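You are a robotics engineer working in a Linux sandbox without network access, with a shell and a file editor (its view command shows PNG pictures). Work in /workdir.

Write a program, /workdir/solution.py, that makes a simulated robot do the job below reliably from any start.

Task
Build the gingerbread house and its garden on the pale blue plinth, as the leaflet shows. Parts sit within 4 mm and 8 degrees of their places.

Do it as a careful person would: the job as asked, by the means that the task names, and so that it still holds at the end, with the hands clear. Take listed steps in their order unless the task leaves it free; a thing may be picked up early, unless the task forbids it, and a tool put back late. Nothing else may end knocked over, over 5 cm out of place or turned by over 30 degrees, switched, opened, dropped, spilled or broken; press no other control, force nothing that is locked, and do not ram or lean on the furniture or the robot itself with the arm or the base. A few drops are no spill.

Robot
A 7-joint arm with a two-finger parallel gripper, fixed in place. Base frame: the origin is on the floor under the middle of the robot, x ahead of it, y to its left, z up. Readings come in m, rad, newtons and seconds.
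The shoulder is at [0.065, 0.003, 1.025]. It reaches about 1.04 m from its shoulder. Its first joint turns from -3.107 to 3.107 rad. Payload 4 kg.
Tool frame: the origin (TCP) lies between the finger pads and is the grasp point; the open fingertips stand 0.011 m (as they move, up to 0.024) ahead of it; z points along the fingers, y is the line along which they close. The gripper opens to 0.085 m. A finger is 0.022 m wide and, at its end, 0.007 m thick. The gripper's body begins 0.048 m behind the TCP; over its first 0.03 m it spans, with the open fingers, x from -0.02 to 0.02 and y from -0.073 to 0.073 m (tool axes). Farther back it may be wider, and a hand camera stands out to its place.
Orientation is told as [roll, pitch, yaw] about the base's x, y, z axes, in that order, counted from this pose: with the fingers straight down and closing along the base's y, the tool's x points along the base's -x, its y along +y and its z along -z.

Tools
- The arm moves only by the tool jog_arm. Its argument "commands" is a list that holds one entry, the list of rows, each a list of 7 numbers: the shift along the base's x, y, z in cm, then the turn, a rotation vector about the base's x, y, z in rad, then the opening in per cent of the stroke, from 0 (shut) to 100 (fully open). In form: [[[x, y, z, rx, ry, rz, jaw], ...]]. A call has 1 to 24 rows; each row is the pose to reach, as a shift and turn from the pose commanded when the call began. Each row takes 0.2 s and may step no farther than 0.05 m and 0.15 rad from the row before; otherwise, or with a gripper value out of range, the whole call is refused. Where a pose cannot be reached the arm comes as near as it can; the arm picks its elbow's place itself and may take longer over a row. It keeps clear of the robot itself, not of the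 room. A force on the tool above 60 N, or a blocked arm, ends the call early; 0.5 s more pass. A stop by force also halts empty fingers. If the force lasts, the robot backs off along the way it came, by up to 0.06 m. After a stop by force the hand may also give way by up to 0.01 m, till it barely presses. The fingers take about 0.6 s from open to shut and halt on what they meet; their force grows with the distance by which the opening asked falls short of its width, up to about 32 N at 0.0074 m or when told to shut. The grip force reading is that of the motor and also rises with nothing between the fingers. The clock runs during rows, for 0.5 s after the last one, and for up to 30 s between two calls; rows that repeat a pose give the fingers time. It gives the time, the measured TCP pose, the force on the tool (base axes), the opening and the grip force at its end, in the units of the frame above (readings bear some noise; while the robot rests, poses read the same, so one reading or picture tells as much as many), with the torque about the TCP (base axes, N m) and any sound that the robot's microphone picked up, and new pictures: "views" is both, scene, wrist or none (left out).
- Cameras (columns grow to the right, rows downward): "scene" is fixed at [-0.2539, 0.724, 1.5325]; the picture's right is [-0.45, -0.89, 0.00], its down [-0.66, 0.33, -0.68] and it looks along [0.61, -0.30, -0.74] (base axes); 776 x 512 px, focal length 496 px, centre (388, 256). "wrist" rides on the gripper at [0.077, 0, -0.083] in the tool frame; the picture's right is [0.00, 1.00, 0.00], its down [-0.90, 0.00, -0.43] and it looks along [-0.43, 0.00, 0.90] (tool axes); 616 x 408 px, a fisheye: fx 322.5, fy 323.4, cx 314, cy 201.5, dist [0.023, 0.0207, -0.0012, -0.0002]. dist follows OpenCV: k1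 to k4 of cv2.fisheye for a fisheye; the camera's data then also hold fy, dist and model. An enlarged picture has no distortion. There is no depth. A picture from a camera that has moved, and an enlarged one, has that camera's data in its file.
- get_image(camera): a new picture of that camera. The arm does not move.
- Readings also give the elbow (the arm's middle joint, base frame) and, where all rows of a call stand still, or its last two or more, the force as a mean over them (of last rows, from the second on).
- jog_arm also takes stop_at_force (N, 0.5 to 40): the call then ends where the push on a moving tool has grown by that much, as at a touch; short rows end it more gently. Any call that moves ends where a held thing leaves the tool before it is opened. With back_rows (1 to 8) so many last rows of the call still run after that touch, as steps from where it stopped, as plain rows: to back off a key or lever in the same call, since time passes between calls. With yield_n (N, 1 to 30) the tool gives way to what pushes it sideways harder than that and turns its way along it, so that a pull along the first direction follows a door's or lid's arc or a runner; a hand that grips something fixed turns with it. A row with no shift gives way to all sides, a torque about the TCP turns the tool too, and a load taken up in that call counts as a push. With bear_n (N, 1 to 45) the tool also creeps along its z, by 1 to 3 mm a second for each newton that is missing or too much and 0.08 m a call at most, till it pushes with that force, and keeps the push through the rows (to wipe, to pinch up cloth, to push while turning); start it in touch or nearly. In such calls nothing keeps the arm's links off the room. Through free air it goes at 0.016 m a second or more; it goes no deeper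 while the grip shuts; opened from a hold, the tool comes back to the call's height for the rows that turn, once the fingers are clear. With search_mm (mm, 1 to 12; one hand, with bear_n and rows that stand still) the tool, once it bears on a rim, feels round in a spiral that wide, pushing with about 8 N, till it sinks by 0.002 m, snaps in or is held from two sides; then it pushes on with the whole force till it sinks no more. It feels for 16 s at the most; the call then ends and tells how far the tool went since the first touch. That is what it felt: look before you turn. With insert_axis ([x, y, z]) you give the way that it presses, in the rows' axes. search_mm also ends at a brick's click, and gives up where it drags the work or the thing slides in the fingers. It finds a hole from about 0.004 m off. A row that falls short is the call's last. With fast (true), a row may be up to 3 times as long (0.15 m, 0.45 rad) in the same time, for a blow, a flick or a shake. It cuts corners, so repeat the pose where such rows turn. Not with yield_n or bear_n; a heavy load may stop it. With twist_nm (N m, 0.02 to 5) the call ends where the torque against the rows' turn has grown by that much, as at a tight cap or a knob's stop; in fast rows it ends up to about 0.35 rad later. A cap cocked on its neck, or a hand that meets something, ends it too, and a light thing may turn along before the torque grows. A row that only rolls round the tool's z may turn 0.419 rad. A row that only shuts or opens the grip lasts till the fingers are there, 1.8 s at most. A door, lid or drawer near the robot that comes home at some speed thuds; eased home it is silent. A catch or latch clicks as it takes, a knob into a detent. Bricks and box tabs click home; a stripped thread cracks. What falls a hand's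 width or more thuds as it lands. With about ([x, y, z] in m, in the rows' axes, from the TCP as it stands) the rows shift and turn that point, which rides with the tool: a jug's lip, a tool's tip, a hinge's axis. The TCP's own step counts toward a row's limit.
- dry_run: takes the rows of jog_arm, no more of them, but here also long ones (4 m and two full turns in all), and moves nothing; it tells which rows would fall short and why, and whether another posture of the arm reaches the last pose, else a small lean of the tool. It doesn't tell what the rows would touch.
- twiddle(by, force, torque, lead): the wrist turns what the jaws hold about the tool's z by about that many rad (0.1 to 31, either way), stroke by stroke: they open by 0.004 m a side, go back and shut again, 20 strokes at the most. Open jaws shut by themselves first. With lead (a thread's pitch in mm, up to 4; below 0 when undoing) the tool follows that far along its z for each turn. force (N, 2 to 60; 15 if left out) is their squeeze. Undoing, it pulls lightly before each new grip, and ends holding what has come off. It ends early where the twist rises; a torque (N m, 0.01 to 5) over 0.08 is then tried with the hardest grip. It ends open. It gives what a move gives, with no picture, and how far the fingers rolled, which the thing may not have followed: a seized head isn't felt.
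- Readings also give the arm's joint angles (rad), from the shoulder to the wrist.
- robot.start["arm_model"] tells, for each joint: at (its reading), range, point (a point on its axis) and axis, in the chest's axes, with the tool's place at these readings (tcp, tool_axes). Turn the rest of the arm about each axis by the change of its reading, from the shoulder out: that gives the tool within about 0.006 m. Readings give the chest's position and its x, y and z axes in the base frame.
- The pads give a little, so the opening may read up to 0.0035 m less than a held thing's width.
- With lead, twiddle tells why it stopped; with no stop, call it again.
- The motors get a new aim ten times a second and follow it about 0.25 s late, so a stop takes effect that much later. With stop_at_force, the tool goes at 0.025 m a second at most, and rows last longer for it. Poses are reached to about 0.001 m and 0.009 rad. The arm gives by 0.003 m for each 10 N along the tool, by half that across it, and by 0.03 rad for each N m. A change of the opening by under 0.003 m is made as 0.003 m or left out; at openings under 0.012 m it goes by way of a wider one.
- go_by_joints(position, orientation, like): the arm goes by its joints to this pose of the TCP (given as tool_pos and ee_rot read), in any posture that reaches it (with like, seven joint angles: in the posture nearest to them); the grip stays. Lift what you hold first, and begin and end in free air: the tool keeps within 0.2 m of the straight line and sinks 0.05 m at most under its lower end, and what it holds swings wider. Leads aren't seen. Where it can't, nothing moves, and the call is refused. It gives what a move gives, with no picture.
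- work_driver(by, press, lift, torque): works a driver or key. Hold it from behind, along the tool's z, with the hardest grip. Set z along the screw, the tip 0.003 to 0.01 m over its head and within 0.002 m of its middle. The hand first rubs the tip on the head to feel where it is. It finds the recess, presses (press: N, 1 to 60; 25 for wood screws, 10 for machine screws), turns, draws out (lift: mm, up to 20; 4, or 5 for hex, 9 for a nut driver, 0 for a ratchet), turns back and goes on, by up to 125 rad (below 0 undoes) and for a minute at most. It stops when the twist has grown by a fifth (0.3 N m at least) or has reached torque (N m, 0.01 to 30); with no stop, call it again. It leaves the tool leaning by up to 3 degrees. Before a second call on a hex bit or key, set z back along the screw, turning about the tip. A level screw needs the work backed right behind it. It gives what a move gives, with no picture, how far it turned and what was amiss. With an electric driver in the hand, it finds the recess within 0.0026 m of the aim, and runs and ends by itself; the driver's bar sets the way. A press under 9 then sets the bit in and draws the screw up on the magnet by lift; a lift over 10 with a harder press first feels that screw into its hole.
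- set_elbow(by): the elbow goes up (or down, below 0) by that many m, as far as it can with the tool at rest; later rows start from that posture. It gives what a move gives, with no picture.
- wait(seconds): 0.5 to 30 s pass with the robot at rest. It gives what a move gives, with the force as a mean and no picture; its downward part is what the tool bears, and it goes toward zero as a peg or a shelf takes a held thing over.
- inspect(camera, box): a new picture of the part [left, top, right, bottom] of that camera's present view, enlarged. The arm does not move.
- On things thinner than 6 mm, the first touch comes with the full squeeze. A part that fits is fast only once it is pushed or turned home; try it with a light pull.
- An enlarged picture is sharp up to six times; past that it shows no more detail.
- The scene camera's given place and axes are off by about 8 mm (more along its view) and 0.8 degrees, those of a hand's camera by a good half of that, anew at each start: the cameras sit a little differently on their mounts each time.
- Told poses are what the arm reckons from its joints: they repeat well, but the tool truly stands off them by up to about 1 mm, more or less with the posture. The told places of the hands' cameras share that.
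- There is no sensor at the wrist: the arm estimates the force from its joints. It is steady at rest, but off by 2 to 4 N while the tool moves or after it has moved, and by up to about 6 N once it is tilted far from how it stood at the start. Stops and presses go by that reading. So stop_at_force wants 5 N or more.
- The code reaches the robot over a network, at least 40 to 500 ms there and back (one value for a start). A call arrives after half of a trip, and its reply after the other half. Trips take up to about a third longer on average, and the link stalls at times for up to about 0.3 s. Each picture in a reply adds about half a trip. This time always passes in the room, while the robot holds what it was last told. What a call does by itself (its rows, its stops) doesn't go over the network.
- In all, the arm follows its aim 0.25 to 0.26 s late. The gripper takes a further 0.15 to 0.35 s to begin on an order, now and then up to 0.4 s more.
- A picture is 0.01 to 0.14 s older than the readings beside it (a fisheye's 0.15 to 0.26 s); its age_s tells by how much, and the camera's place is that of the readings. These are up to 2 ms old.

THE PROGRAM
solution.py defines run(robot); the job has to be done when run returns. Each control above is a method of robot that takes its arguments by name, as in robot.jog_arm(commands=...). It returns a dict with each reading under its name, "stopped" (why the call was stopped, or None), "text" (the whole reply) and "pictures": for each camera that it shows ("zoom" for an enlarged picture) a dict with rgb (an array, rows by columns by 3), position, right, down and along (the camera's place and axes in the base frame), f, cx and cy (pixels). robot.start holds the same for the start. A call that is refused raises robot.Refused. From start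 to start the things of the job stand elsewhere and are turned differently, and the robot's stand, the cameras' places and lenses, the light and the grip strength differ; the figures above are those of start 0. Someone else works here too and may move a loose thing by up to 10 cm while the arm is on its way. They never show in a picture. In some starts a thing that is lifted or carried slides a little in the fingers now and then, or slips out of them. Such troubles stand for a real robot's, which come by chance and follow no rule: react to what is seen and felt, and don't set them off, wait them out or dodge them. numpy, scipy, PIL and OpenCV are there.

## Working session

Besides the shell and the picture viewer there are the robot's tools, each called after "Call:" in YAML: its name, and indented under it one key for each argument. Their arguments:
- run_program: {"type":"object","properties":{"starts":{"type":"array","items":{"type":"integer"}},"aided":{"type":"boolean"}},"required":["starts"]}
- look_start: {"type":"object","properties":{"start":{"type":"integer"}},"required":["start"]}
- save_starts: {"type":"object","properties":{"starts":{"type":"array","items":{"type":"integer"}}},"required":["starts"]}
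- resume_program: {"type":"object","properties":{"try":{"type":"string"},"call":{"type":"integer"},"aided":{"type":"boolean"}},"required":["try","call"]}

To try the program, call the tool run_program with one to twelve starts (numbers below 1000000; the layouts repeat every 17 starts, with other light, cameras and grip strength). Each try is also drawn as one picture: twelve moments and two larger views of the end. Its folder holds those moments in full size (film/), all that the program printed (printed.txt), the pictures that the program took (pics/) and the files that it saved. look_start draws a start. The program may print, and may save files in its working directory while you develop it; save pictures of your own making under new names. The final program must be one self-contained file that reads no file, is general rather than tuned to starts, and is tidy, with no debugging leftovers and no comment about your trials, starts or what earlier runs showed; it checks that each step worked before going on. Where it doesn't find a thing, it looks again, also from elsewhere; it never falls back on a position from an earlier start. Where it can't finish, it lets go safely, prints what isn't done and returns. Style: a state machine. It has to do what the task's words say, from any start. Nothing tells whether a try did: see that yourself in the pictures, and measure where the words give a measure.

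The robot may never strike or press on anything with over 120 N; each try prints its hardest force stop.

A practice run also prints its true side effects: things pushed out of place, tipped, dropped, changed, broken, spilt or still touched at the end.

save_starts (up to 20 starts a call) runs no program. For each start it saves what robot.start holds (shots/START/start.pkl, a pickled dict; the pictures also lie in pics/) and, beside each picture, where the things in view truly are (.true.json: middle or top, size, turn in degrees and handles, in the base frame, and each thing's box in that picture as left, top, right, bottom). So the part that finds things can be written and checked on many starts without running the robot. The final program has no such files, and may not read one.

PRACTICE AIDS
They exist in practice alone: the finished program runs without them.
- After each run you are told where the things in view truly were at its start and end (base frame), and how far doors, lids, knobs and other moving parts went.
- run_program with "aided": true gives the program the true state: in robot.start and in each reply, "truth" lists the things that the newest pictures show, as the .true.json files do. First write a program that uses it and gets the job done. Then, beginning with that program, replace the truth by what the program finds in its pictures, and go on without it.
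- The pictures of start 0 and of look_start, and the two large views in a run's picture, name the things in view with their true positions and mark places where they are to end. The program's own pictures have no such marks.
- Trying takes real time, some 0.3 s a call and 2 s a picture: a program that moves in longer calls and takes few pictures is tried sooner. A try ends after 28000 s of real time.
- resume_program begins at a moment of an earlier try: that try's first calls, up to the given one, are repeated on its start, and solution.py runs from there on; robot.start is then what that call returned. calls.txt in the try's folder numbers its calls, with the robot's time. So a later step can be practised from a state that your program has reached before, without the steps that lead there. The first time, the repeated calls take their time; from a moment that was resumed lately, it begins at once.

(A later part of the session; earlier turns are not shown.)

```bash
cd /workdir && wc -l src/* && cat src/a_geometry.py src/b_kit.py
```

```text
  268 src/a_geometry.py
  110 src/b_kit.py
  326 src/c_vision.py
  218 src/e_arm.py
  238 src/f_parts.py
  217 src/h_plan.py
  489 src/i_builder.py
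 1866 total
"""Builds the gingerbread house and its garden on the plinth, step by step as the leaflet shows.

The kit's parts are described by their shapes.  Each is found by fitting its shape to the pictures, gripped just
hard enough to carry it, measured again in the hand above its place, let down, and checked.  `Builder` is the state
machine that does this; everything before it is geometry, vision and arm handling.

Poses are 4 x 4 matrices in the base frame, in metres.  Shapes are written down in millimetres.
"""
import collections
import contextlib
import functools
import itertools
import math

import cv2
import numpy as np
from scipy.interpolate import interp1d
from scipy.ndimage import gaussian_filter1d
from scipy.optimize import least_squares
from scipy.spatial import ConvexHull
from scipy.spatial.transform import Rotation, Slerp

MM = 0.001
DEG = math.pi / 180
X_AXIS, Y_AXIS, UP = np.eye(3)


# ---------------------------------------------------------------------------------------------------- geometry

def turn(vector):
    """Rotation matrix of a rotation vector."""
    return cv2.Rodrigues(np.asarray(vector, float))[0]


def turn_of(matrix):
    """Rotation vector of a rotation matrix."""
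    return Rotation.from_matrix(matrix).as_rotvec()


def frame(position=(0, 0, 0), rotation=None):
    pose = np.eye(4)
    pose[:3, 3] = position
    if rotation is not None:
        pose[:3, :3] = rotation
    return pose


def at(x=0, y=0, z=0, yaw=0, pitch=0, roll=0):
    """Pose from millimetres and degrees."""
    rotation = turn(UP * yaw * DEG) @ turn(Y_AXIS * pitch * DEG) @ turn(X_AXIS * roll * DEG)
    return frame(np.array([x, y, z]) * MM, rotation)


def inverse(pose):
    return frame(-pose[:3, :3].T @ pose[:3, 3], pose[:3, :3].T)


def placed(pose, points):
    return np.asarray(points) @ pose[:3, :3].T + pose[:3, 3]


def shifted(pose, shift):
    return frame(pose[:3, 3] + shift, pose[:3, :3])


def motion(six):
    """Pose of a small motion: three shifts, then a rotation vector."""
    return frame(six[:3], turn(six[3:]))


def motion_of(pose):
    return np.r_[pose[:3, 3], turn_of(pose[:3, :3])]


def between(start, end, share):
    return start @ motion(share * motion_of(inverse(start) @ end))


def unit(vectors):
    return vectors / (np.linalg.norm(vectors, axis=-1, keepdims=True) + 1e-12)


def wrapped(angle):
    return (angle + math.pi) % (2 * math.pi) - math.pi


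def turn_between(a, b):
    """Rotation vector that takes the direction a to the direction b by the shortest way."""
    axis = np.cross(a, b)
    return unit(axis) * math.atan2(np.linalg.norm(axis), np.dot(a, b))


def box(x, y, z):
    """Corners of a box; a single number stands for the range from minus to plus that number."""
    return np.array(list(itertools.product(*[(-r, r) if np.isscalar(r) else r for r in (x, y, z)])), float)


def circle(x, y, radius, sides=24):
    angles = np.arange(sides) * 2 * math.pi / sides
    return np.c_[x + radius * np.cos(angles), y + radius * np.sin(angles)]


def rectangle(x, y, length, width):
    return np.array([[-1, -1], [1, -1], [1, 1], [-1, 1]]) * [length / 2, width / 2] + [x, y]


def stroke(start, end, width):
    start, end = np.array(start, float), np.array(end, float)
    side = unit(end - start)[::-1] * [-width / 2, width / 2]
    return np.array([start - side, end - side, end + side, start + side])


def mirrored(outline):
    return [(-a, b) for a, b in outline]


def slab(outline, thickness):
    """Corners of a plate whose outline lies in the x-z plane."""
    return np.array([(x, y, z) for x, z in outline for y in (-thickness / 2, thickness / 2)], float)


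def lathed(profile, sides=24):
    """Corners of a body of revolution about z, from (radius, height) pairs."""
    return np.vstack([np.c_[circle(0, 0, r, sides), np.full(sides, z)] for r, z in profile])


def farthest_shift(shape, before, after):
    """How far any corner of a shape is moved from one pose to another."""
    return np.linalg.norm(placed(after, shape.corners) - placed(before, shape.corners), axis=1).max()


class Shape:
    """A rigid thing: convex pieces with their colours, and marks (outlines on its faces).

    It keeps samples of its edges, for fitting to pictures, and of its skin, for colour and clearance tests.
    """

    def __init__(self, pieces, marks=(), rounding=0.0, spacing=2.5):
        self.rounding, self.spacing = rounding * MM, spacing * MM
        self.hulls = [ConvexHull(np.asarray(corners, float) * MM) for corners, _ in pieces]
        self.colours, self.marks = [colour for _, colour in pieces], marks
        faces = [hull.equations[np.unique(hull.equations.round(6), axis=0, return_index=True)[1]]
                 for hull in self.hulls]
        self.planes = np.vstack(faces)
        self.first_plane = np.cumsum([0] + [len(f) for f in faces[:-1]])
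        self.corners = np.vstack([hull.points[hull.vertices] for hull in self.hulls])
        self.low, self.high = self.corners.min(0), self.corners.max(0)
        self.middle = (self.low + self.high) / 2
        self.radius = np.linalg.norm(self.corners - self.middle, axis=1).max()

    def piece_distances(self, points):
        return np.maximum.reduceat(points @ self.planes[:, :3].T + self.planes[:, 3], self.first_plane, axis=1)

    def distance(self, points):
        """How far each point is outside the shape at least; negative inside."""
        return self.piece_distances(points).min(1)

    def hides(self, points, eye):
        """Whether the shape stands between each point and the eye."""
        ray = eye - points
        offset = points @ self.planes[:, :3].T + self.planes[:, 3] + 0.15 * MM
        rate = ray @ self.planes[:, :3].T
        crossing = -offset / np.where(np.abs(rate) < 1e-12, 1e-12, rate)
        enter = np.maximum.reduceat(np.where(rate <= -1e-12, crossing, 0.0), self.first_plane, axis=1)
        leave = np.minimum.reduceat(np.where(rate > -1e-12, crossing, 1.0), self.first_plane, axis=1)
        return (np.maximum(enter, 0) < np.minimum(leave, 1)).any(1)

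    def _bare(self, points, piece):
        distances = self.piece_distances(points)
        distances[:, piece] = 1
        return distances.min(1) > 0.1 * MM

    def _along(self, start, end):
        length = np.linalg.norm(end - start)
        count = int(min(40, max(1, round(length / self.spacing))))
        return start + np.outer((np.arange(count) + 0.5) / count, end - start), length / count

    def edges(self):
        """Samples of the edges: point, tangent, both faces' normals, outward direction, length and colour."""
        rows = []
        for piece, hull in enumerate(self.hulls):
            for face, neighbours in enumerate(hull.neighbors):
                for other in neighbours[neighbours > face]:
                    first, second = hull.equations[[face, other], :3]
                    start, end = hull.points[np.intersect1d(hull.simplices[face], hull.simplices[other])]
                    if first @ second > 0.9999 or np.linalg.norm(end - start) < 0.9 * MM:
                        continue
                    points, length = self._along(start, end)
                    rows += [(p, unit(end - start), first, second, unit(first + second), length, self.colours[piece])
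                             for p in points[self._bare(points, piece)]]
        for plane, outline, colour in self.marks:
            corners = placed(plane, np.c_[np.asarray(outline) * MM, np.zeros(len(outline))])
            normal = plane[:3, 2]
            for start, end in zip(corners, np.roll(corners, -1, 0)):
                outward = unit(np.cross(end - start, normal))
                outward *= np.sign(outward @ (start - corners.mean(0)))
                points, length = self._along(start, end)
                rows += [(p, unit(end - start), normal, normal, outward, length, colour) for p in points]
        return [np.array(column) for column in zip(*rows)]

    def skin(self):
        """Evenly spread samples of the surface: point, normal and colour."""
        rng, rows = np.random.default_rng(0), []
        for piece, hull in enumerate(self.hulls):
            triangles = hull.points[hull.simplices]
            areas = np.linalg.norm(np.cross(*(triangles[:, 1:] - triangles[:, :1]).transpose(1, 0, 2)), axis=1)
            count = int(min(3000, hull.area / self.spacing ** 2)) + 1
            face = np.searchsorted(np.cumsum(areas), (np.arange(count) + 0.5) / count * areas.sum())
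            points = np.einsum("nk,nkd->nd", rng.dirichlet([1, 1, 1], count), triangles[face])
            bare = self._bare(points, piece)
            rows += [(p, n, self.colours[piece]) for p, n in zip(points[bare], hull.equations[face[bare], :3])]
        points, normals, colours = (np.array(column) for column in zip(*rows))
        colours = colours.astype("U12")
        for plane, outline, colour in self.marks:
            flat = placed(inverse(plane), points) / MM
            sides = ConvexHull(outline).equations
            colours[(np.abs(flat[:, 2]) < 2) & ((flat[:, :2] @ sides[:, :2].T + sides[:, 2]).max(1) < 0)] = colour
        return points, normals, colours

    def cloud(self):
        """Corners, edges and skin, thinned out for clearance tests."""
        points = np.vstack([self.corners, self.edges[0], self.skin[0]])
        return points[np.unique(np.floor(points / (2 * self.spacing)), axis=0, return_index=True)[1]]


class Body:
    """A shape at a pose."""

    def __init__(self, shape, pose):
        self.shape, self.pose = shape, pose

    @property
    def middle(self):
        return placed(self.pose, self.shape.middle)

    def distance(self, points, within):
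        """Least distance of the points from the body, or `within` if none is nearer than that."""
        local = (points - self.pose[:3, 3]) @ self.pose[:3, :3]
        near = local[((local > self.shape.low - within) & (local < self.shape.high + within)).all(1)]
        return min(within, self.shape.distance(near).min()) if len(near) else within

    def hides(self, points, eye):
        back = inverse(self.pose)
        points, eye = placed(back, points), placed(back, eye)
        rays, middle = unit(points - eye), self.shape.middle - eye
        near = middle @ middle - np.maximum(rays @ middle, 0) ** 2 < self.shape.radius ** 2
        hidden = np.zeros(len(points), bool)
        if near.any():
            hidden[near] = self.shape.hides(points[near], eye)
        return hidden


def gaps(movers, bodies, within):
    """For each of the bodies, its least distance from any of the movers, up to `within`."""
    points = np.vstack([placed(mover.pose, mover.shape.cloud) for mover in movers])
    low, high = points.min(0), points.max(0)
    result = np.full(len(bodies), within)
    for index, body in enumerate(bodies):
        middle = body.middle
        if np.linalg.norm(middle - np.clip(middle, low, high)) < body.shape.radius + within:
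            result[index] = body.distance(points, within)
        if 0 < result[index] < within:
            corners = placed(body.pose, body.shape.corners)
            result[index] = min(mover.distance(corners, result[index]) for mover in movers)
    return result


# ---------------------------------------------------------------------------------------------------- the kit
# The kit's frame lies in the middle of the plinth's top: x to the back, y to the left, z up.
# A plate's own frame lies in the middle of its shoulder line: x along it, y through it, z up.

PLATE = 7.0
TAB_DEPTH = 13.0
MAT_Z, TABLE_Z = -17.0, -23.0
ROOF_SLOPE, RIDGE_Z = 35.0, 92.0
HOUSE_MIDDLE = np.array([30, 0, 0]) * MM


def plate(colour, middle_pieces, side_pieces=(), tab=0, marks=(), side_marks=()):
    """A symmetric plate from the right halves of its middle pieces and from its right-hand pieces."""
    if tab:
        middle_pieces = [*middle_pieces, [(tab, 0), (tab, 1.5 - TAB_DEPTH), (tab - 1.5, -TAB_DEPTH)]]
    outlines = [half + mirrored(half) for half in middle_pieces]
    outlines += [outline for piece in side_pieces for outline in (piece, mirrored(piece))]
    marks = [*marks, *side_marks, *[(mirrored(outline), tint) for outline, tint in side_marks]]
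    faces = [at(y=-PLATE / 2 - 0.7, roll=90), at(y=PLATE / 2 + 0.7, yaw=180, roll=90)]
    return Shape([(slab(outline, PLATE), colour) for outline in outlines],
                 [(face, outline, tint) for face in faces for outline, tint in marks], rounding=0.8)


def gable(marks):
    body = [[(50, 0), (50, 57), (0, RIDGE_Z)]]
    hook = [[(50, 40), (55.7, 45.2), (54.1, 54.1), (50, 57)], [(55.7, 45.2), (64.5, 57.8), (59.3, 61.5), (54.1, 54.1)]]
    return plate("ginger", body, hook, 30, marks, [(stroke((0.6, 86), (46.3, 54), 1.9), "icing")])


def arc(z, radius, first):
    return [(radius * math.cos(a * DEG), z + radius * math.sin(a * DEG)) for a in range(first, 91, 30)]


DOORWAY = [(12, 2)] + arc(29, 12, 0)
DOOR_GABLE = gable([(circle(0, 65.5, 6.6, 12), "red"), (DOORWAY + mirrored(DOORWAY)[-2::-1], "dark")])
WINDOW_GABLE = gable([(circle(0, 65.5, 6.6, 12), "yellow")])
WALL = plate("ginger", [[(42, 0), (42, 54)]], tab=24)
DARK_TREE = plate("fir", [[(27, 0), (14.5, 25)]], [[(3.8, 25), (14.5, 25), (14, 26), (3.8, 26)],
                                                   [(3.8, 26), (21, 26), (8.5, 50), (5.3, 50), (3.8, 46)]], 12)
LIGHT_TREE = plate("lime", [[(21, 26.5), (2, 66)]], [[(5.3, 0), (27, 0), (14, 26.5), (3.8, 26.5), (3.8, 1.5)]])
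FIGURE = plate("ginger", [[(13, 0), (9, 22)], [(9, 22), (9, 34)], [(7, 34), (7, 38)], arc(45, 10, -30)],
               [[(9, 26), (21, 25), (23, 29.5), (21, 34), (9, 34)]], 10)
DOOR = plate("crimson", [[(12, 0)] + arc(28, 12, 0)], tab=8)
FENCE = plate("wafer", [[(27, 0), (27, 16)]],
              [[(x - 4.8, 16), (x + 4.8, 16), (x + 4.8, 22), (x, 27), (x - 4.8, 22)] for x in (7.4, 22.2)], 18,
              [(rectangle(0, 7.5, 50, 1.9), "icing")])
CANDY = Shape([(lathed([(3.8, -13), (5, -11.5), (5, 47), (3.2, 49)], 16), "icing")])
GUMDROP_PROFILE = [(7.8, 0), (9, 1.2), (9, 20.5), (6.6, 26.2), (2.5, 29)]
ORANGE_GUMDROP = Shape([(lathed(GUMDROP_PROFILE), "orange")], spacing=2)
PURPLE_GUMDROP = Shape([(lathed(GUMDROP_PROFILE), "purple")], spacing=2)
PANEL = Shape([(box(59, 31, (0, 6)), "ginger"), (lathed([(9, 6), (9, 17), (6, 20)]), "red")],
              [(at(z=7), circle(x, 0, 4.5, 12), tint)
               for x, tint in ((-42, "fir"), (-22, "yellow"), (22, "yellow"), (42, "fir"))], rounding=0.4)
ROLL = Shape([(lathed([(6, -59), (7, -58), (7, 58), (6, 59)], 16)[:, ::-1], "wafer")])
CHIMNEY_LEG = [(18, 0), (18, 18), (8, 18), (8, 5), (15, 0)]
CHIMNEY = Shape([(box(18, 11, (18, 36)), "chocolate"), (slab(CHIMNEY_LEG, 22), "chocolate"),
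                 (slab(mirrored(CHIMNEY_LEG), 22), "chocolate"), (box(18.5, 11.5, (36, 39)), "icing")],
                rounding=0.4, spacing=2)

SLOTS = [(-16, 0, 7.6, 60.6), (76, 0, 7.6, 60.6), (-40, -18, 16.6, 7.6), (-40, 75, 7.6, 20.6)] + [
    (x, side * y, length, width) for side in (1, -1)
    for x, y, length, width in ((30, 46.5, 48.6, 7.6), (40, 106, 7.6, 24.6), (-86, 75, 7.6, 36.6))]
HOLES = [(-86, 30, 5.35), (-86, -30, 5.35), (-42, -70, 9.5), (-42, -108, 9.5)]
PLINTH = Shape([(box(105, 140, (MAT_Z, 0)), "blue")],
               [(at(), outline, "socket") for outline in
                [rectangle(*slot) for slot in SLOTS] + [circle(*hole, 20) for hole in HOLES]], spacing=3)
LEAFLET_SPACE = Shape([(slab([(0, 0), (170, 290), (300, 290), (300, 0)], 900), "paper")])


def levelled(shape, pose):
    """For a round part that lies on its side, the equivalent pose whose y axis is level."""
    axis = 0 if shape is ROLL else 2
    if shape not in (ROLL, CANDY, ORANGE_GUMDROP, PURPLE_GUMDROP) or abs(pose[2, axis]) > 0.7:
        return pose
    level = unit(np.cross(UP, pose[:3, axis]))
    return frame(pose[:3, 3], turn(turn_between(pose[:3, 1], level)) @ pose[:3, :3])


# ---------------------------------------------------------------------------------------------------- the hand

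def fingertip(opening):
    """How far the fingertips stand ahead of the TCP, in mm, at an opening in mm."""
    return math.sqrt(57.5 ** 2 - (opening / 2 - 5.7) ** 2) - 33.3


@functools.lru_cache(maxsize=None)
def hand(opening, with_wrist=True):
    """The fingers, and the rest of the hand if asked for, in the tool's frame, at an opening in whole mm."""
    def link(outline, half_width):
        return np.array([(x, y, z) for y, z in outline for x in (-half_width, half_width)])

    def bar(start, end, radius, half_width):
        return link(np.vstack([circle(*start, radius, 8), circle(*end, radius, 8)]), half_width)

    half, tip = opening / 2, fingertip(opening)
    crank = 0.8 * (1 - opening / 85) - 0.12
    knuckle = (30.6 + 31.7 * math.cos(crank), -83.5 + 31.7 * math.sin(crank))
    finger = [box(11, (half, half + 7.3), (tip - 38, tip)),
              link([(half + 7, tip - 4), (half + 12, tip - 6), (half + 14, tip - 38), (half + 7, tip - 38)], 9),
              link([(half + 2, tip - 38), (half + 14, tip - 34), (half + 31, tip - 47), (half + 31, tip - 57),
                    (half + 2, tip - 52)], 13.5),
              bar((half + 7.5, tip - 44.5), (13.2, -77.5), 6.5, 19.5),
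              bar((half + 25.5, tip - 51), knuckle, 6.5, 12), bar((30.6, -83.5), knuckle, 7.5, 12.5)]
    fixed = [box(19, 38, (-100, -63)), lathed([(39, -140), (39, -90)], 12), lathed([(47, -330), (43, -135)], 12),
             box((74, 106), 14, (-116, -84)), box((35, 80), 6, (-125, -100)), box((-66, -38), 20, (-135, -80)),
             box((35, 85), 48, (-178, -135))]
    pieces = finger + [piece * [1, -1, 1] for piece in finger] + (fixed if with_wrist else [])
    return Shape([(piece, "dark") for piece in pieces], spacing=4)
```

```bash
cd /workdir && cat src/c_vision.py
```

```text
# ---------------------------------------------------------------------------------------------------- vision

# Each colour's mean and deviation in redness, blueness and brightness, relative to the plinth's blue.
PALETTE = {
    "blue": ((0.0, 0.01, -0.1), (0.03, 0.06, 0.25)), "socket": ((-0.11, 0.2, -1.0), (0.06, 0.1, 0.3)),
    "wood": ((0.165, -0.44, -0.35), (0.025, 0.045, 0.3)),
    "ginger": ((0.35, -0.49, -1.08), (0.045, 0.11, 0.4)), "chocolate": ((0.29, -0.21, -1.4), (0.045, 0.07, 0.27)),
    "wafer": ((0.155, -0.63, -0.6), (0.03, 0.1, 0.4)), "icing": ((0.15, -0.22, -0.05), (0.04, 0.08, 0.3)),
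    "fir": ((-0.63, -0.7, -0.9), (0.16, 0.2, 0.42)), "lime": ((-0.43, -0.96, -0.45), (0.09, 0.17, 0.33)),
    "crimson": ((0.88, 0.02, -1.6), (0.18, 0.22, 0.4)),
    "red": ((0.94, -0.15, -1.4), (0.12, 0.12, 0.5)), "yellow": ((0.01, -1.05, -0.25), (0.06, 0.18, 0.35)),
    "orange": ((0.33, -0.38, -0.55), (0.04, 0.11, 0.35)), "purple": ((0.33, 0.22, -0.7), (0.07, 0.17, 0.45)),
}
BACKGROUND = {"blue", "wood"}
TO_FEATURES = np.array([[1, 0, 0], [-1.23, -1.15, 1], [0.3, 1, 0]], np.float32)


def likeness(logs, colour, shade=0.0):
    """How sure it is, from 0 to 1, that balanced logarithms of red, green and blue show a colour of the palette.

    The thing may lie in a shadow that takes up to `shade` off its brightness.
    """
    features = logs @ TO_FEATURES

    def density(name):
        mean, deviation = np.array(PALETTE[name], np.float32)
        off = features - mean
        off[..., 2] += np.clip(-off[..., 2], 0, shade)
        return np.exp(-0.5 * ((off / deviation) ** 2).sum(-1)) / deviation.prod()

    own = density(colour)
    return own / (own + sum(density(name) for name in BACKGROUND - {colour}) + 3)


class View:
    """A picture with its camera's pose (x right, y down, z along the view)."""

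    def __init__(self, picture):
        self.rgb = np.asarray(picture["rgb"])
        axes = np.array([picture["right"], picture["down"], picture["along"]], float).T
        self.pose = frame(picture["position"], Rotation.from_matrix(axes).as_matrix())
        self.focal = np.array([picture["f"], picture.get("fy", picture["f"])], float)
        self.centre = np.array([picture["cx"], picture["cy"]], float) - 0.5
        self.fisheye = picture.get("dist") if picture.get("model") == "fisheye" else None
        self.size = np.array(self.rgb.shape[1::-1])
        self.white, self.shade, self.blockers = None, 0.0, []

    @property
    def eye(self):
        return self.pose[:3, 3]

    def logs(self):
        return np.log(cv2.GaussianBlur(self.rgb.astype(np.float32), (0, 0), 0.7) + 8)

    def project(self, points):
        local = (np.asarray(points) - self.eye) @ self.pose[:3, :3]
        if self.fisheye is None:
            return self.centre + self.focal * local[..., :2] / np.maximum(local[..., 2:], 1e-3)
        radius = np.linalg.norm(local[..., :2], axis=-1, keepdims=True) + 1e-12
        angle = np.arctan2(radius, local[..., 2:])
        bent = angle * (1 + sum(k * angle ** (2 * i + 2) for i, k in enumerate(self.fisheye)))
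        return self.centre + self.focal * local[..., :2] * bent / radius

    def inside(self, pixels, margin=2):
        return ((pixels >= margin) & (pixels <= self.size - 1 - margin)).all(-1)

    def sample(self, image, pixels):
        """Values of an image of this view at a two-dimensional array of pixels."""
        return cv2.remap(image, pixels.astype(np.float32), None, cv2.INTER_LINEAR, borderMode=cv2.BORDER_REPLICATE)

    def free_of(self, bodies):
        """An image that is 1 wherever none of the bodies, and no part of the robot, is in the picture."""
        image = np.ones(self.rgb.shape[:2], np.float32)
        for body in [*bodies, *self.blockers]:
            for hull in body.shape.hulls:
                corners = placed(body.pose, hull.points[hull.vertices])
                corners = corners[(corners - self.eye) @ self.pose[:3, 2] > 0.02]
                if len(corners) > 2:
                    cv2.fillConvexPoly(image, cv2.convexHull(self.project(corners).astype(np.int32)), 0)
        return cv2.erode(image, np.ones((5, 5), np.uint8))

    def sees(self, points, bodies):
        seen = self.inside(self.project(points))
        for body in [*bodies, *self.blockers]:
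            if seen.any():
                seen[seen] = ~body.hides(points[seen], self.eye)
        return seen

    def likeness(self, pixels, colour):
        return likeness(self.sample(self.logs, pixels) - self.white, colour, self.shade)

    def flattened(self, image, plane, xs, ys):
        """An image of this view redrawn on a grid in the x-y plane of a pose, and which cells lie in the picture."""
        grid = np.stack([*np.meshgrid(xs, ys), np.zeros((len(ys), len(xs)))], -1)
        pixels = self.project(placed(plane, grid))
        return self.sample(image, pixels), self.inside(pixels)


class Trace:
    """How strongly a picture shows an edge at each distance from where a body's edges are expected."""

    def __init__(self, view, body, others, reach):
        points, tangents, first, second, outward, lengths, colours = body.shape.edges
        rays = unit(placed(inverse(body.pose), view.eye) - points)
        facing = np.c_[(first * rays).sum(1), (second * rays).sum(1)]
        bend = (first * second).sum(1)
        rim, mark = (facing[:, 0] > 0) != (facing[:, 1] > 0), bend > 0.9999
        keep = rim | (facing.min(1) > 0.25) & (mark | (bend < 0.85))
        keep[keep] = view.sees(placed(body.pose, points[keep]), [body, *others])
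        across = np.cross(tangents, rays)
        lengths = lengths * np.linalg.norm(across, axis=1)
        across = unit(across) * np.sign((across * outward).sum(1))[:, None]
        inset = body.shape.rounding * np.where(rim[:, None], 1.414 * outward - across, 0.414 * outward)
        self.view, self.points = view, (points - inset * ~mark[:, None])[keep]
        self.weights = (lengths * np.where(rim, 1.0, np.where(mark, 0.7, 0.3)))[keep]
        if not keep.any():
            return
        world = placed(body.pose, self.points)
        self.pixels = view.project(world)
        along, aside = (view.project(placed(body.pose, self.points + 0.1 * MM * way[keep])) - self.pixels
                        for way in (tangents, across))
        self.normals = unit(along)[:, ::-1] * [-1, 1]
        self.normals *= np.sign((self.normals * aside).sum(1))[:, None]
        self.scale = view.focal[0] / np.linalg.norm(world.mean(0) - view.eye)
        self.span = int(np.clip(reach * self.scale, 4, 90)) + 3
        lines = self.pixels[:, None] + self.normals[:, None] * np.arange(-self.span, self.span + 1)[:, None]
        taps = [lines + along[:, None] * k for k in (-6, 0, 6)]
        slope = gaussian_filter1d(sum(view.sample(view.logs, tap) for tap in taps) / 3, 0.9, axis=1, order=1)
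        self.contrast = np.linalg.norm(slope, axis=2) * view.inside(lines)
        self.response = self.contrast ** 2 / (self.contrast ** 2 + 0.04 ** 2)
        bounding = np.where(rim | mark, colours[:len(keep)], "")[keep]
        for colour in set(bounding) & set(PALETTE) if view.white is not None else ():
            rows, gap = bounding == colour, max(2, round(0.5 * MM * self.scale))
            match = np.pad(view.likeness(lines[rows], colour), ((0, 0), (gap, gap)), "edge")
            self.response[rows] *= 0.25 + 0.75 * match[:, :-2 * gap] * (1 - 0.6 * match[:, 2 * gap:])

    def offsets(self, pose):
        """How many pixels each edge sample lies outward of where it was traced, with the body at this pose."""
        return ((self.view.project(placed(pose, self.points)) - self.pixels) * self.normals).sum(1)

    def peaks(self, offsets):
        """Offset and strength of the edge that lies nearest to each of these offsets."""
        cells, rows = np.arange(1 - self.span, self.span), np.arange(len(offsets))
        before, here, after = self.contrast[:, :-2], self.contrast[:, 1:-1], self.contrast[:, 2:]
        slack = 1.0 + 0.3 * MM * self.scale
        merit = (self.response[:, 1:-1] * ((here >= before) & (here > after))
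                 * np.exp(-0.5 * ((cells - offsets[:, None]) / slack) ** 2))
        best = merit.argmax(1)
        before, here, after = before[rows, best], here[rows, best], after[rows, best]
        return cells[best] + 0.5 * (after - before) / np.maximum(2 * here - before - after, 1e-6), merit[rows, best]


Fit = collections.namedtuple("Fit", "pose quality")


def spread(x, y, z, roll, pitch, yaw):
    """Standard deviations of a pose, from millimetres and degrees."""
    return np.r_[np.array([x, y, z]) * MM, np.array([roll, pitch, yaw]) * DEG]


def fit(body, views, prior, others=(), pivot=None):
    """Fits a body's edges to pictures.

    The body may have moved, along and about the axes of `pivot`, by the standard deviations `prior`.  The result
    holds the pose and the share of the edges that were found.
    """
    pivot = body.pose if pivot is None else pivot
    local, rng = inverse(pivot) @ body.pose, np.random.default_rng(0)
    lever = np.linalg.norm(placed(local, body.shape.corners), axis=1).max()
    change, width = np.zeros(6), 1.0

    def pose_at(amounts):
        return pivot @ motion(amounts * prior) @ local

    for stage in range(3):
        reach = 3 * width * (prior[:3].max() + lever * prior[3:].max())
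        traces = [Trace(view, Body(body.shape, pose_at(change)), others, reach) for view in views]
        traces = [trace for trace in traces if len(trace.points) > 3]
        if not traces:
            return Fit(body.pose, 0.0)
        rates = [np.column_stack([trace.offsets(pose_at(change + step)) for step in np.eye(6) * 0.01]) / 0.01
                 for trace in traces]
        if stage < 2:
            change = change + best_shift(traces, rates, change, width, rng)
        width *= 0.3
    for _ in range(5):
        information, pull, found = np.eye(6), -change, 0.0
        for trace, rate in zip(traces, rates):
            offsets = trace.offsets(pose_at(change))
            peaks, strength = trace.peaks(offsets)
            weights = trace.weights / (10 * MM) * strength ** 2 / (0.4 ** 2 + (0.15 * MM * trace.scale) ** 2)
            information += rate.T @ (rate * weights[:, None])
            pull = pull + rate.T @ (weights * (peaks - offsets))
            found += trace.weights @ strength
        change = change + np.linalg.solve(information, pull)
    return Fit(pose_at(change), found / sum(trace.weights.sum() for trace in traces))


def best_shift(traces, rates, change, width, rng):
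    """The further change of pose that lays the edges best on the traces, by sampling ever more narrowly."""
    total = sum(trace.weights.sum() for trace in traces)

    def ranked(trials, blur):
        scores = -0.5 * ((change + trials) ** 2).sum(1) / 100
        for trace, rate in zip(traces, rates):
            offsets = trials @ rate.T
            response = gaussian_filter1d(trace.response, max(0.7, blur * np.median(offsets.std(0))), axis=1)
            response[:, [0, -1]] = 0
            cells = np.clip(np.rint(offsets).astype(int) + trace.span, 0, 2 * trace.span)
            scores += response[np.arange(len(rate)), cells] @ trace.weights / total
        return trials[np.argsort(-scores)]

    best, covariance = np.zeros(6), np.eye(6) * (1.4 * width) ** 2
    for count in (1500, 600, 400, 300, 300, 200, 200):
        elite = ranked(np.vstack([best, rng.multivariate_normal(best, covariance, count)]), 0.12)[:25]
        best, covariance = elite[0], 0.8 * np.cov(elite.T) + 0.12 * covariance
    lines = np.vstack([np.eye(6), np.linalg.svd(np.vstack(rates), full_matrices=False)[2]])
    for _ in range(2):
        best = ranked(best + np.vstack([lines * step for step in np.linspace(-4, 4, 65) * width]), 0)[0]
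    return best


def agreement(body, views, others, shifts=np.zeros((1, 3))):
    """How well, from 0 to 1, a body's visible skin has the right colours in the pictures, for each of some shifts."""
    points, normals, colours = (column[::len(column) // 150 + 1] for column in body.shape.skin)
    points, normals = placed(body.pose, points), normals @ body.pose[:3, :3].T
    right, total = collections.defaultdict(float), collections.defaultdict(float)
    for view in views:
        facing = (unit(view.eye - points) * normals).sum(1)
        seen = facing > 0.3
        seen[seen] = view.sees(points[seen], [body, *others])
        for colour in set(colours[seen]) & set(PALETTE):
            rows = seen & (colours == colour)
            right[colour] += view.likeness(view.project(points[rows] + shifts[:, None]), colour) @ facing[rows]
            total[colour] += facing[rows].sum()
    if not total:
        return np.zeros(len(shifts))
    return np.exp(sum(total[c] * np.log(right[c] / total[c] + 0.01) for c in total) / sum(total.values()))


Finding = collections.namedtuple("Finding", "merit pose")
NOTHING = Finding(0.0, None)


def best_of(findings):
    return max([NOTHING, *findings], key=lambda finding: finding.merit)


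def measure(body, views, others, prior, pivot):
    """Fits a body, and rates from 0 to 1 how well both edges and colours bear the fit out."""
    result = fit(body, views, prior, others, pivot)
    return Finding(result.quality * agreement(Body(body.shape, result.pose), views, others)[0], result.pose)


def track(body, views, others, pivot, usual, possible):
    """Measures a body that is usually about where it is thought to be, but may have slid or turned much farther.

    `usual` and `possible` are standard deviations along and about the axes of `pivot`.  A pose that would hide much
    of the body explains less of the pictures, and counts for less.
    """
    def in_view(pose):
        return sum(Trace(view, Body(body.shape, pose), others, 0).weights.sum() for view in views) + 1 * MM

    best = measure(body, views, others, usual, pivot)
    steps = [np.arange(-4, 5) * 1.5 * reach if reach > 2 * MM else [0] for reach in possible[:3]]
    slides = np.array(list(itertools.product(*steps))) @ pivot[:3, :3].T
    scores = agreement(Body(body.shape, best.pose), views, others, slides)
    slide = slides[np.argmax(scores * (1 - 2 * np.linalg.norm(slides, axis=1)))]
    starts = [shifted(best.pose, slide)] if slide.any() else []
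    if best.merit < 0.65:
        turns = [sign * 2.3 * angles for angles in np.diag(possible)[3:] if angles.max() > 5 * DEG for sign in (1, -1)]
        starts += [body.pose] + [pivot @ motion(six) @ inverse(pivot) @ body.pose for six in turns]
    poses = [fit(Body(body.shape, start), views, possible, others, pivot).pose for start in starts]
    rivals = [measure(Body(body.shape, pose), views, others, usual, pivot) for pose in poses]
    expected = in_view(best.pose)
    rival = best_of(Finding(merit * min(1.0, in_view(pose) / expected), pose) for merit, pose in rivals)
    return rival if rival.merit > 1.1 * best.merit + 0.06 else best


def find_plinth(view, shoulder, yaws):
    """The best fit of the plinth anywhere in a picture, starting from its pattern of pale blue and dark slots."""
    cell, half = 5 * MM, 42
    pattern = np.zeros((8 * half + 1,) * 2, np.float32)
    for outline, value in [(rectangle(0, 0, 210, 280), 1)] + [(mark[1], 0) for mark in PLINTH.marks]:
        cv2.fillConvexPoly(pattern, np.rint(outline * MM / cell * 4 + 4 * half).astype(np.int32), value)
    pattern = cv2.resize(pattern, (2 * half + 1,) * 2, interpolation=cv2.INTER_AREA)
    rim = cv2.dilate(pattern, np.ones((9, 9), np.uint8))
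    colours = view.rgb.astype(np.float32)
    blueness = np.minimum(colours[..., 2] - 0.6 * colours[..., 0], colours[..., 0] - 20)
    steps, best = np.arange(-1.0, 1.0, cell), (-1.0, None)
    planes = [frame(shoulder - UP * depth) for depth in np.arange(0.16, 0.42, 0.03)]
    maps = [view.flattened(blueness, plane, steps, steps) for plane in planes]
    for yaw in yaws:
        rotate = cv2.getRotationMatrix2D((half, half), -yaw, 1)
        template, mask = (cv2.warpAffine(image, rotate, pattern.shape) for image in (pattern, rim))
        template = mask * (template - (template * mask).sum() / mask.sum())
        for plane, (image, valid) in zip(planes, maps):
            scores = cv2.matchTemplate(image * valid, template, cv2.TM_CCORR) / np.abs(template).sum()
            _, score, _, (column, row) = cv2.minMaxLoc(scores)
            if score > best[0]:
                best = score, plane @ frame([steps[column + half], steps[row + half], 0], turn(UP * yaw * DEG))
    ray = unit(best[1][:3, 3] - view.eye)
    fits = [fit(Body(PLINTH, shifted(best[1], ray * depth)), [view], spread(6, 6, 12, 0.7, 0.7, 2))
            for depth in np.arange(-0.06, 0.2, 0.025)]
    return max(fits, key=lambda result: result.quality)


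def calibrate(tools, views, plinths, mount):
    """The wrist camera's error on its mount and the plinth's pose that agree best with the plinth's fits."""
    points = box(105, 140, (0, 0)) * MM
    seen = [placed(inverse(view.pose) @ plinth, points) for view, plinth in zip(views, plinths)]
    level = frame(plinths[0][:3, 3], turn(UP * math.atan2(plinths[0][1, 0], plinths[0][0, 0])))
    prior = np.r_[spread(5, 5, 7, 0.6, 0.6, 0.6), spread(50, 50, 50, 0.1, 0.1, 10)]

    def misses(amounts):
        error, change = (motion(six) for six in (amounts * prior).reshape(2, 6))
        gaps = [placed(tool @ mount @ error, corners) - placed(level @ change, points)
                for tool, corners in zip(tools, seen)]
        return np.r_[np.ravel(gaps) / (0.7 * MM), amounts]

    result = least_squares(misses, np.zeros(12), loss="soft_l1", f_scale=2.0)
    error, change = (motion(six) for six in (result.x * prior).reshape(2, 6))
    return error, level @ change, 0.7 * MM * np.sqrt(np.mean(result.fun[:-12] ** 2))
```

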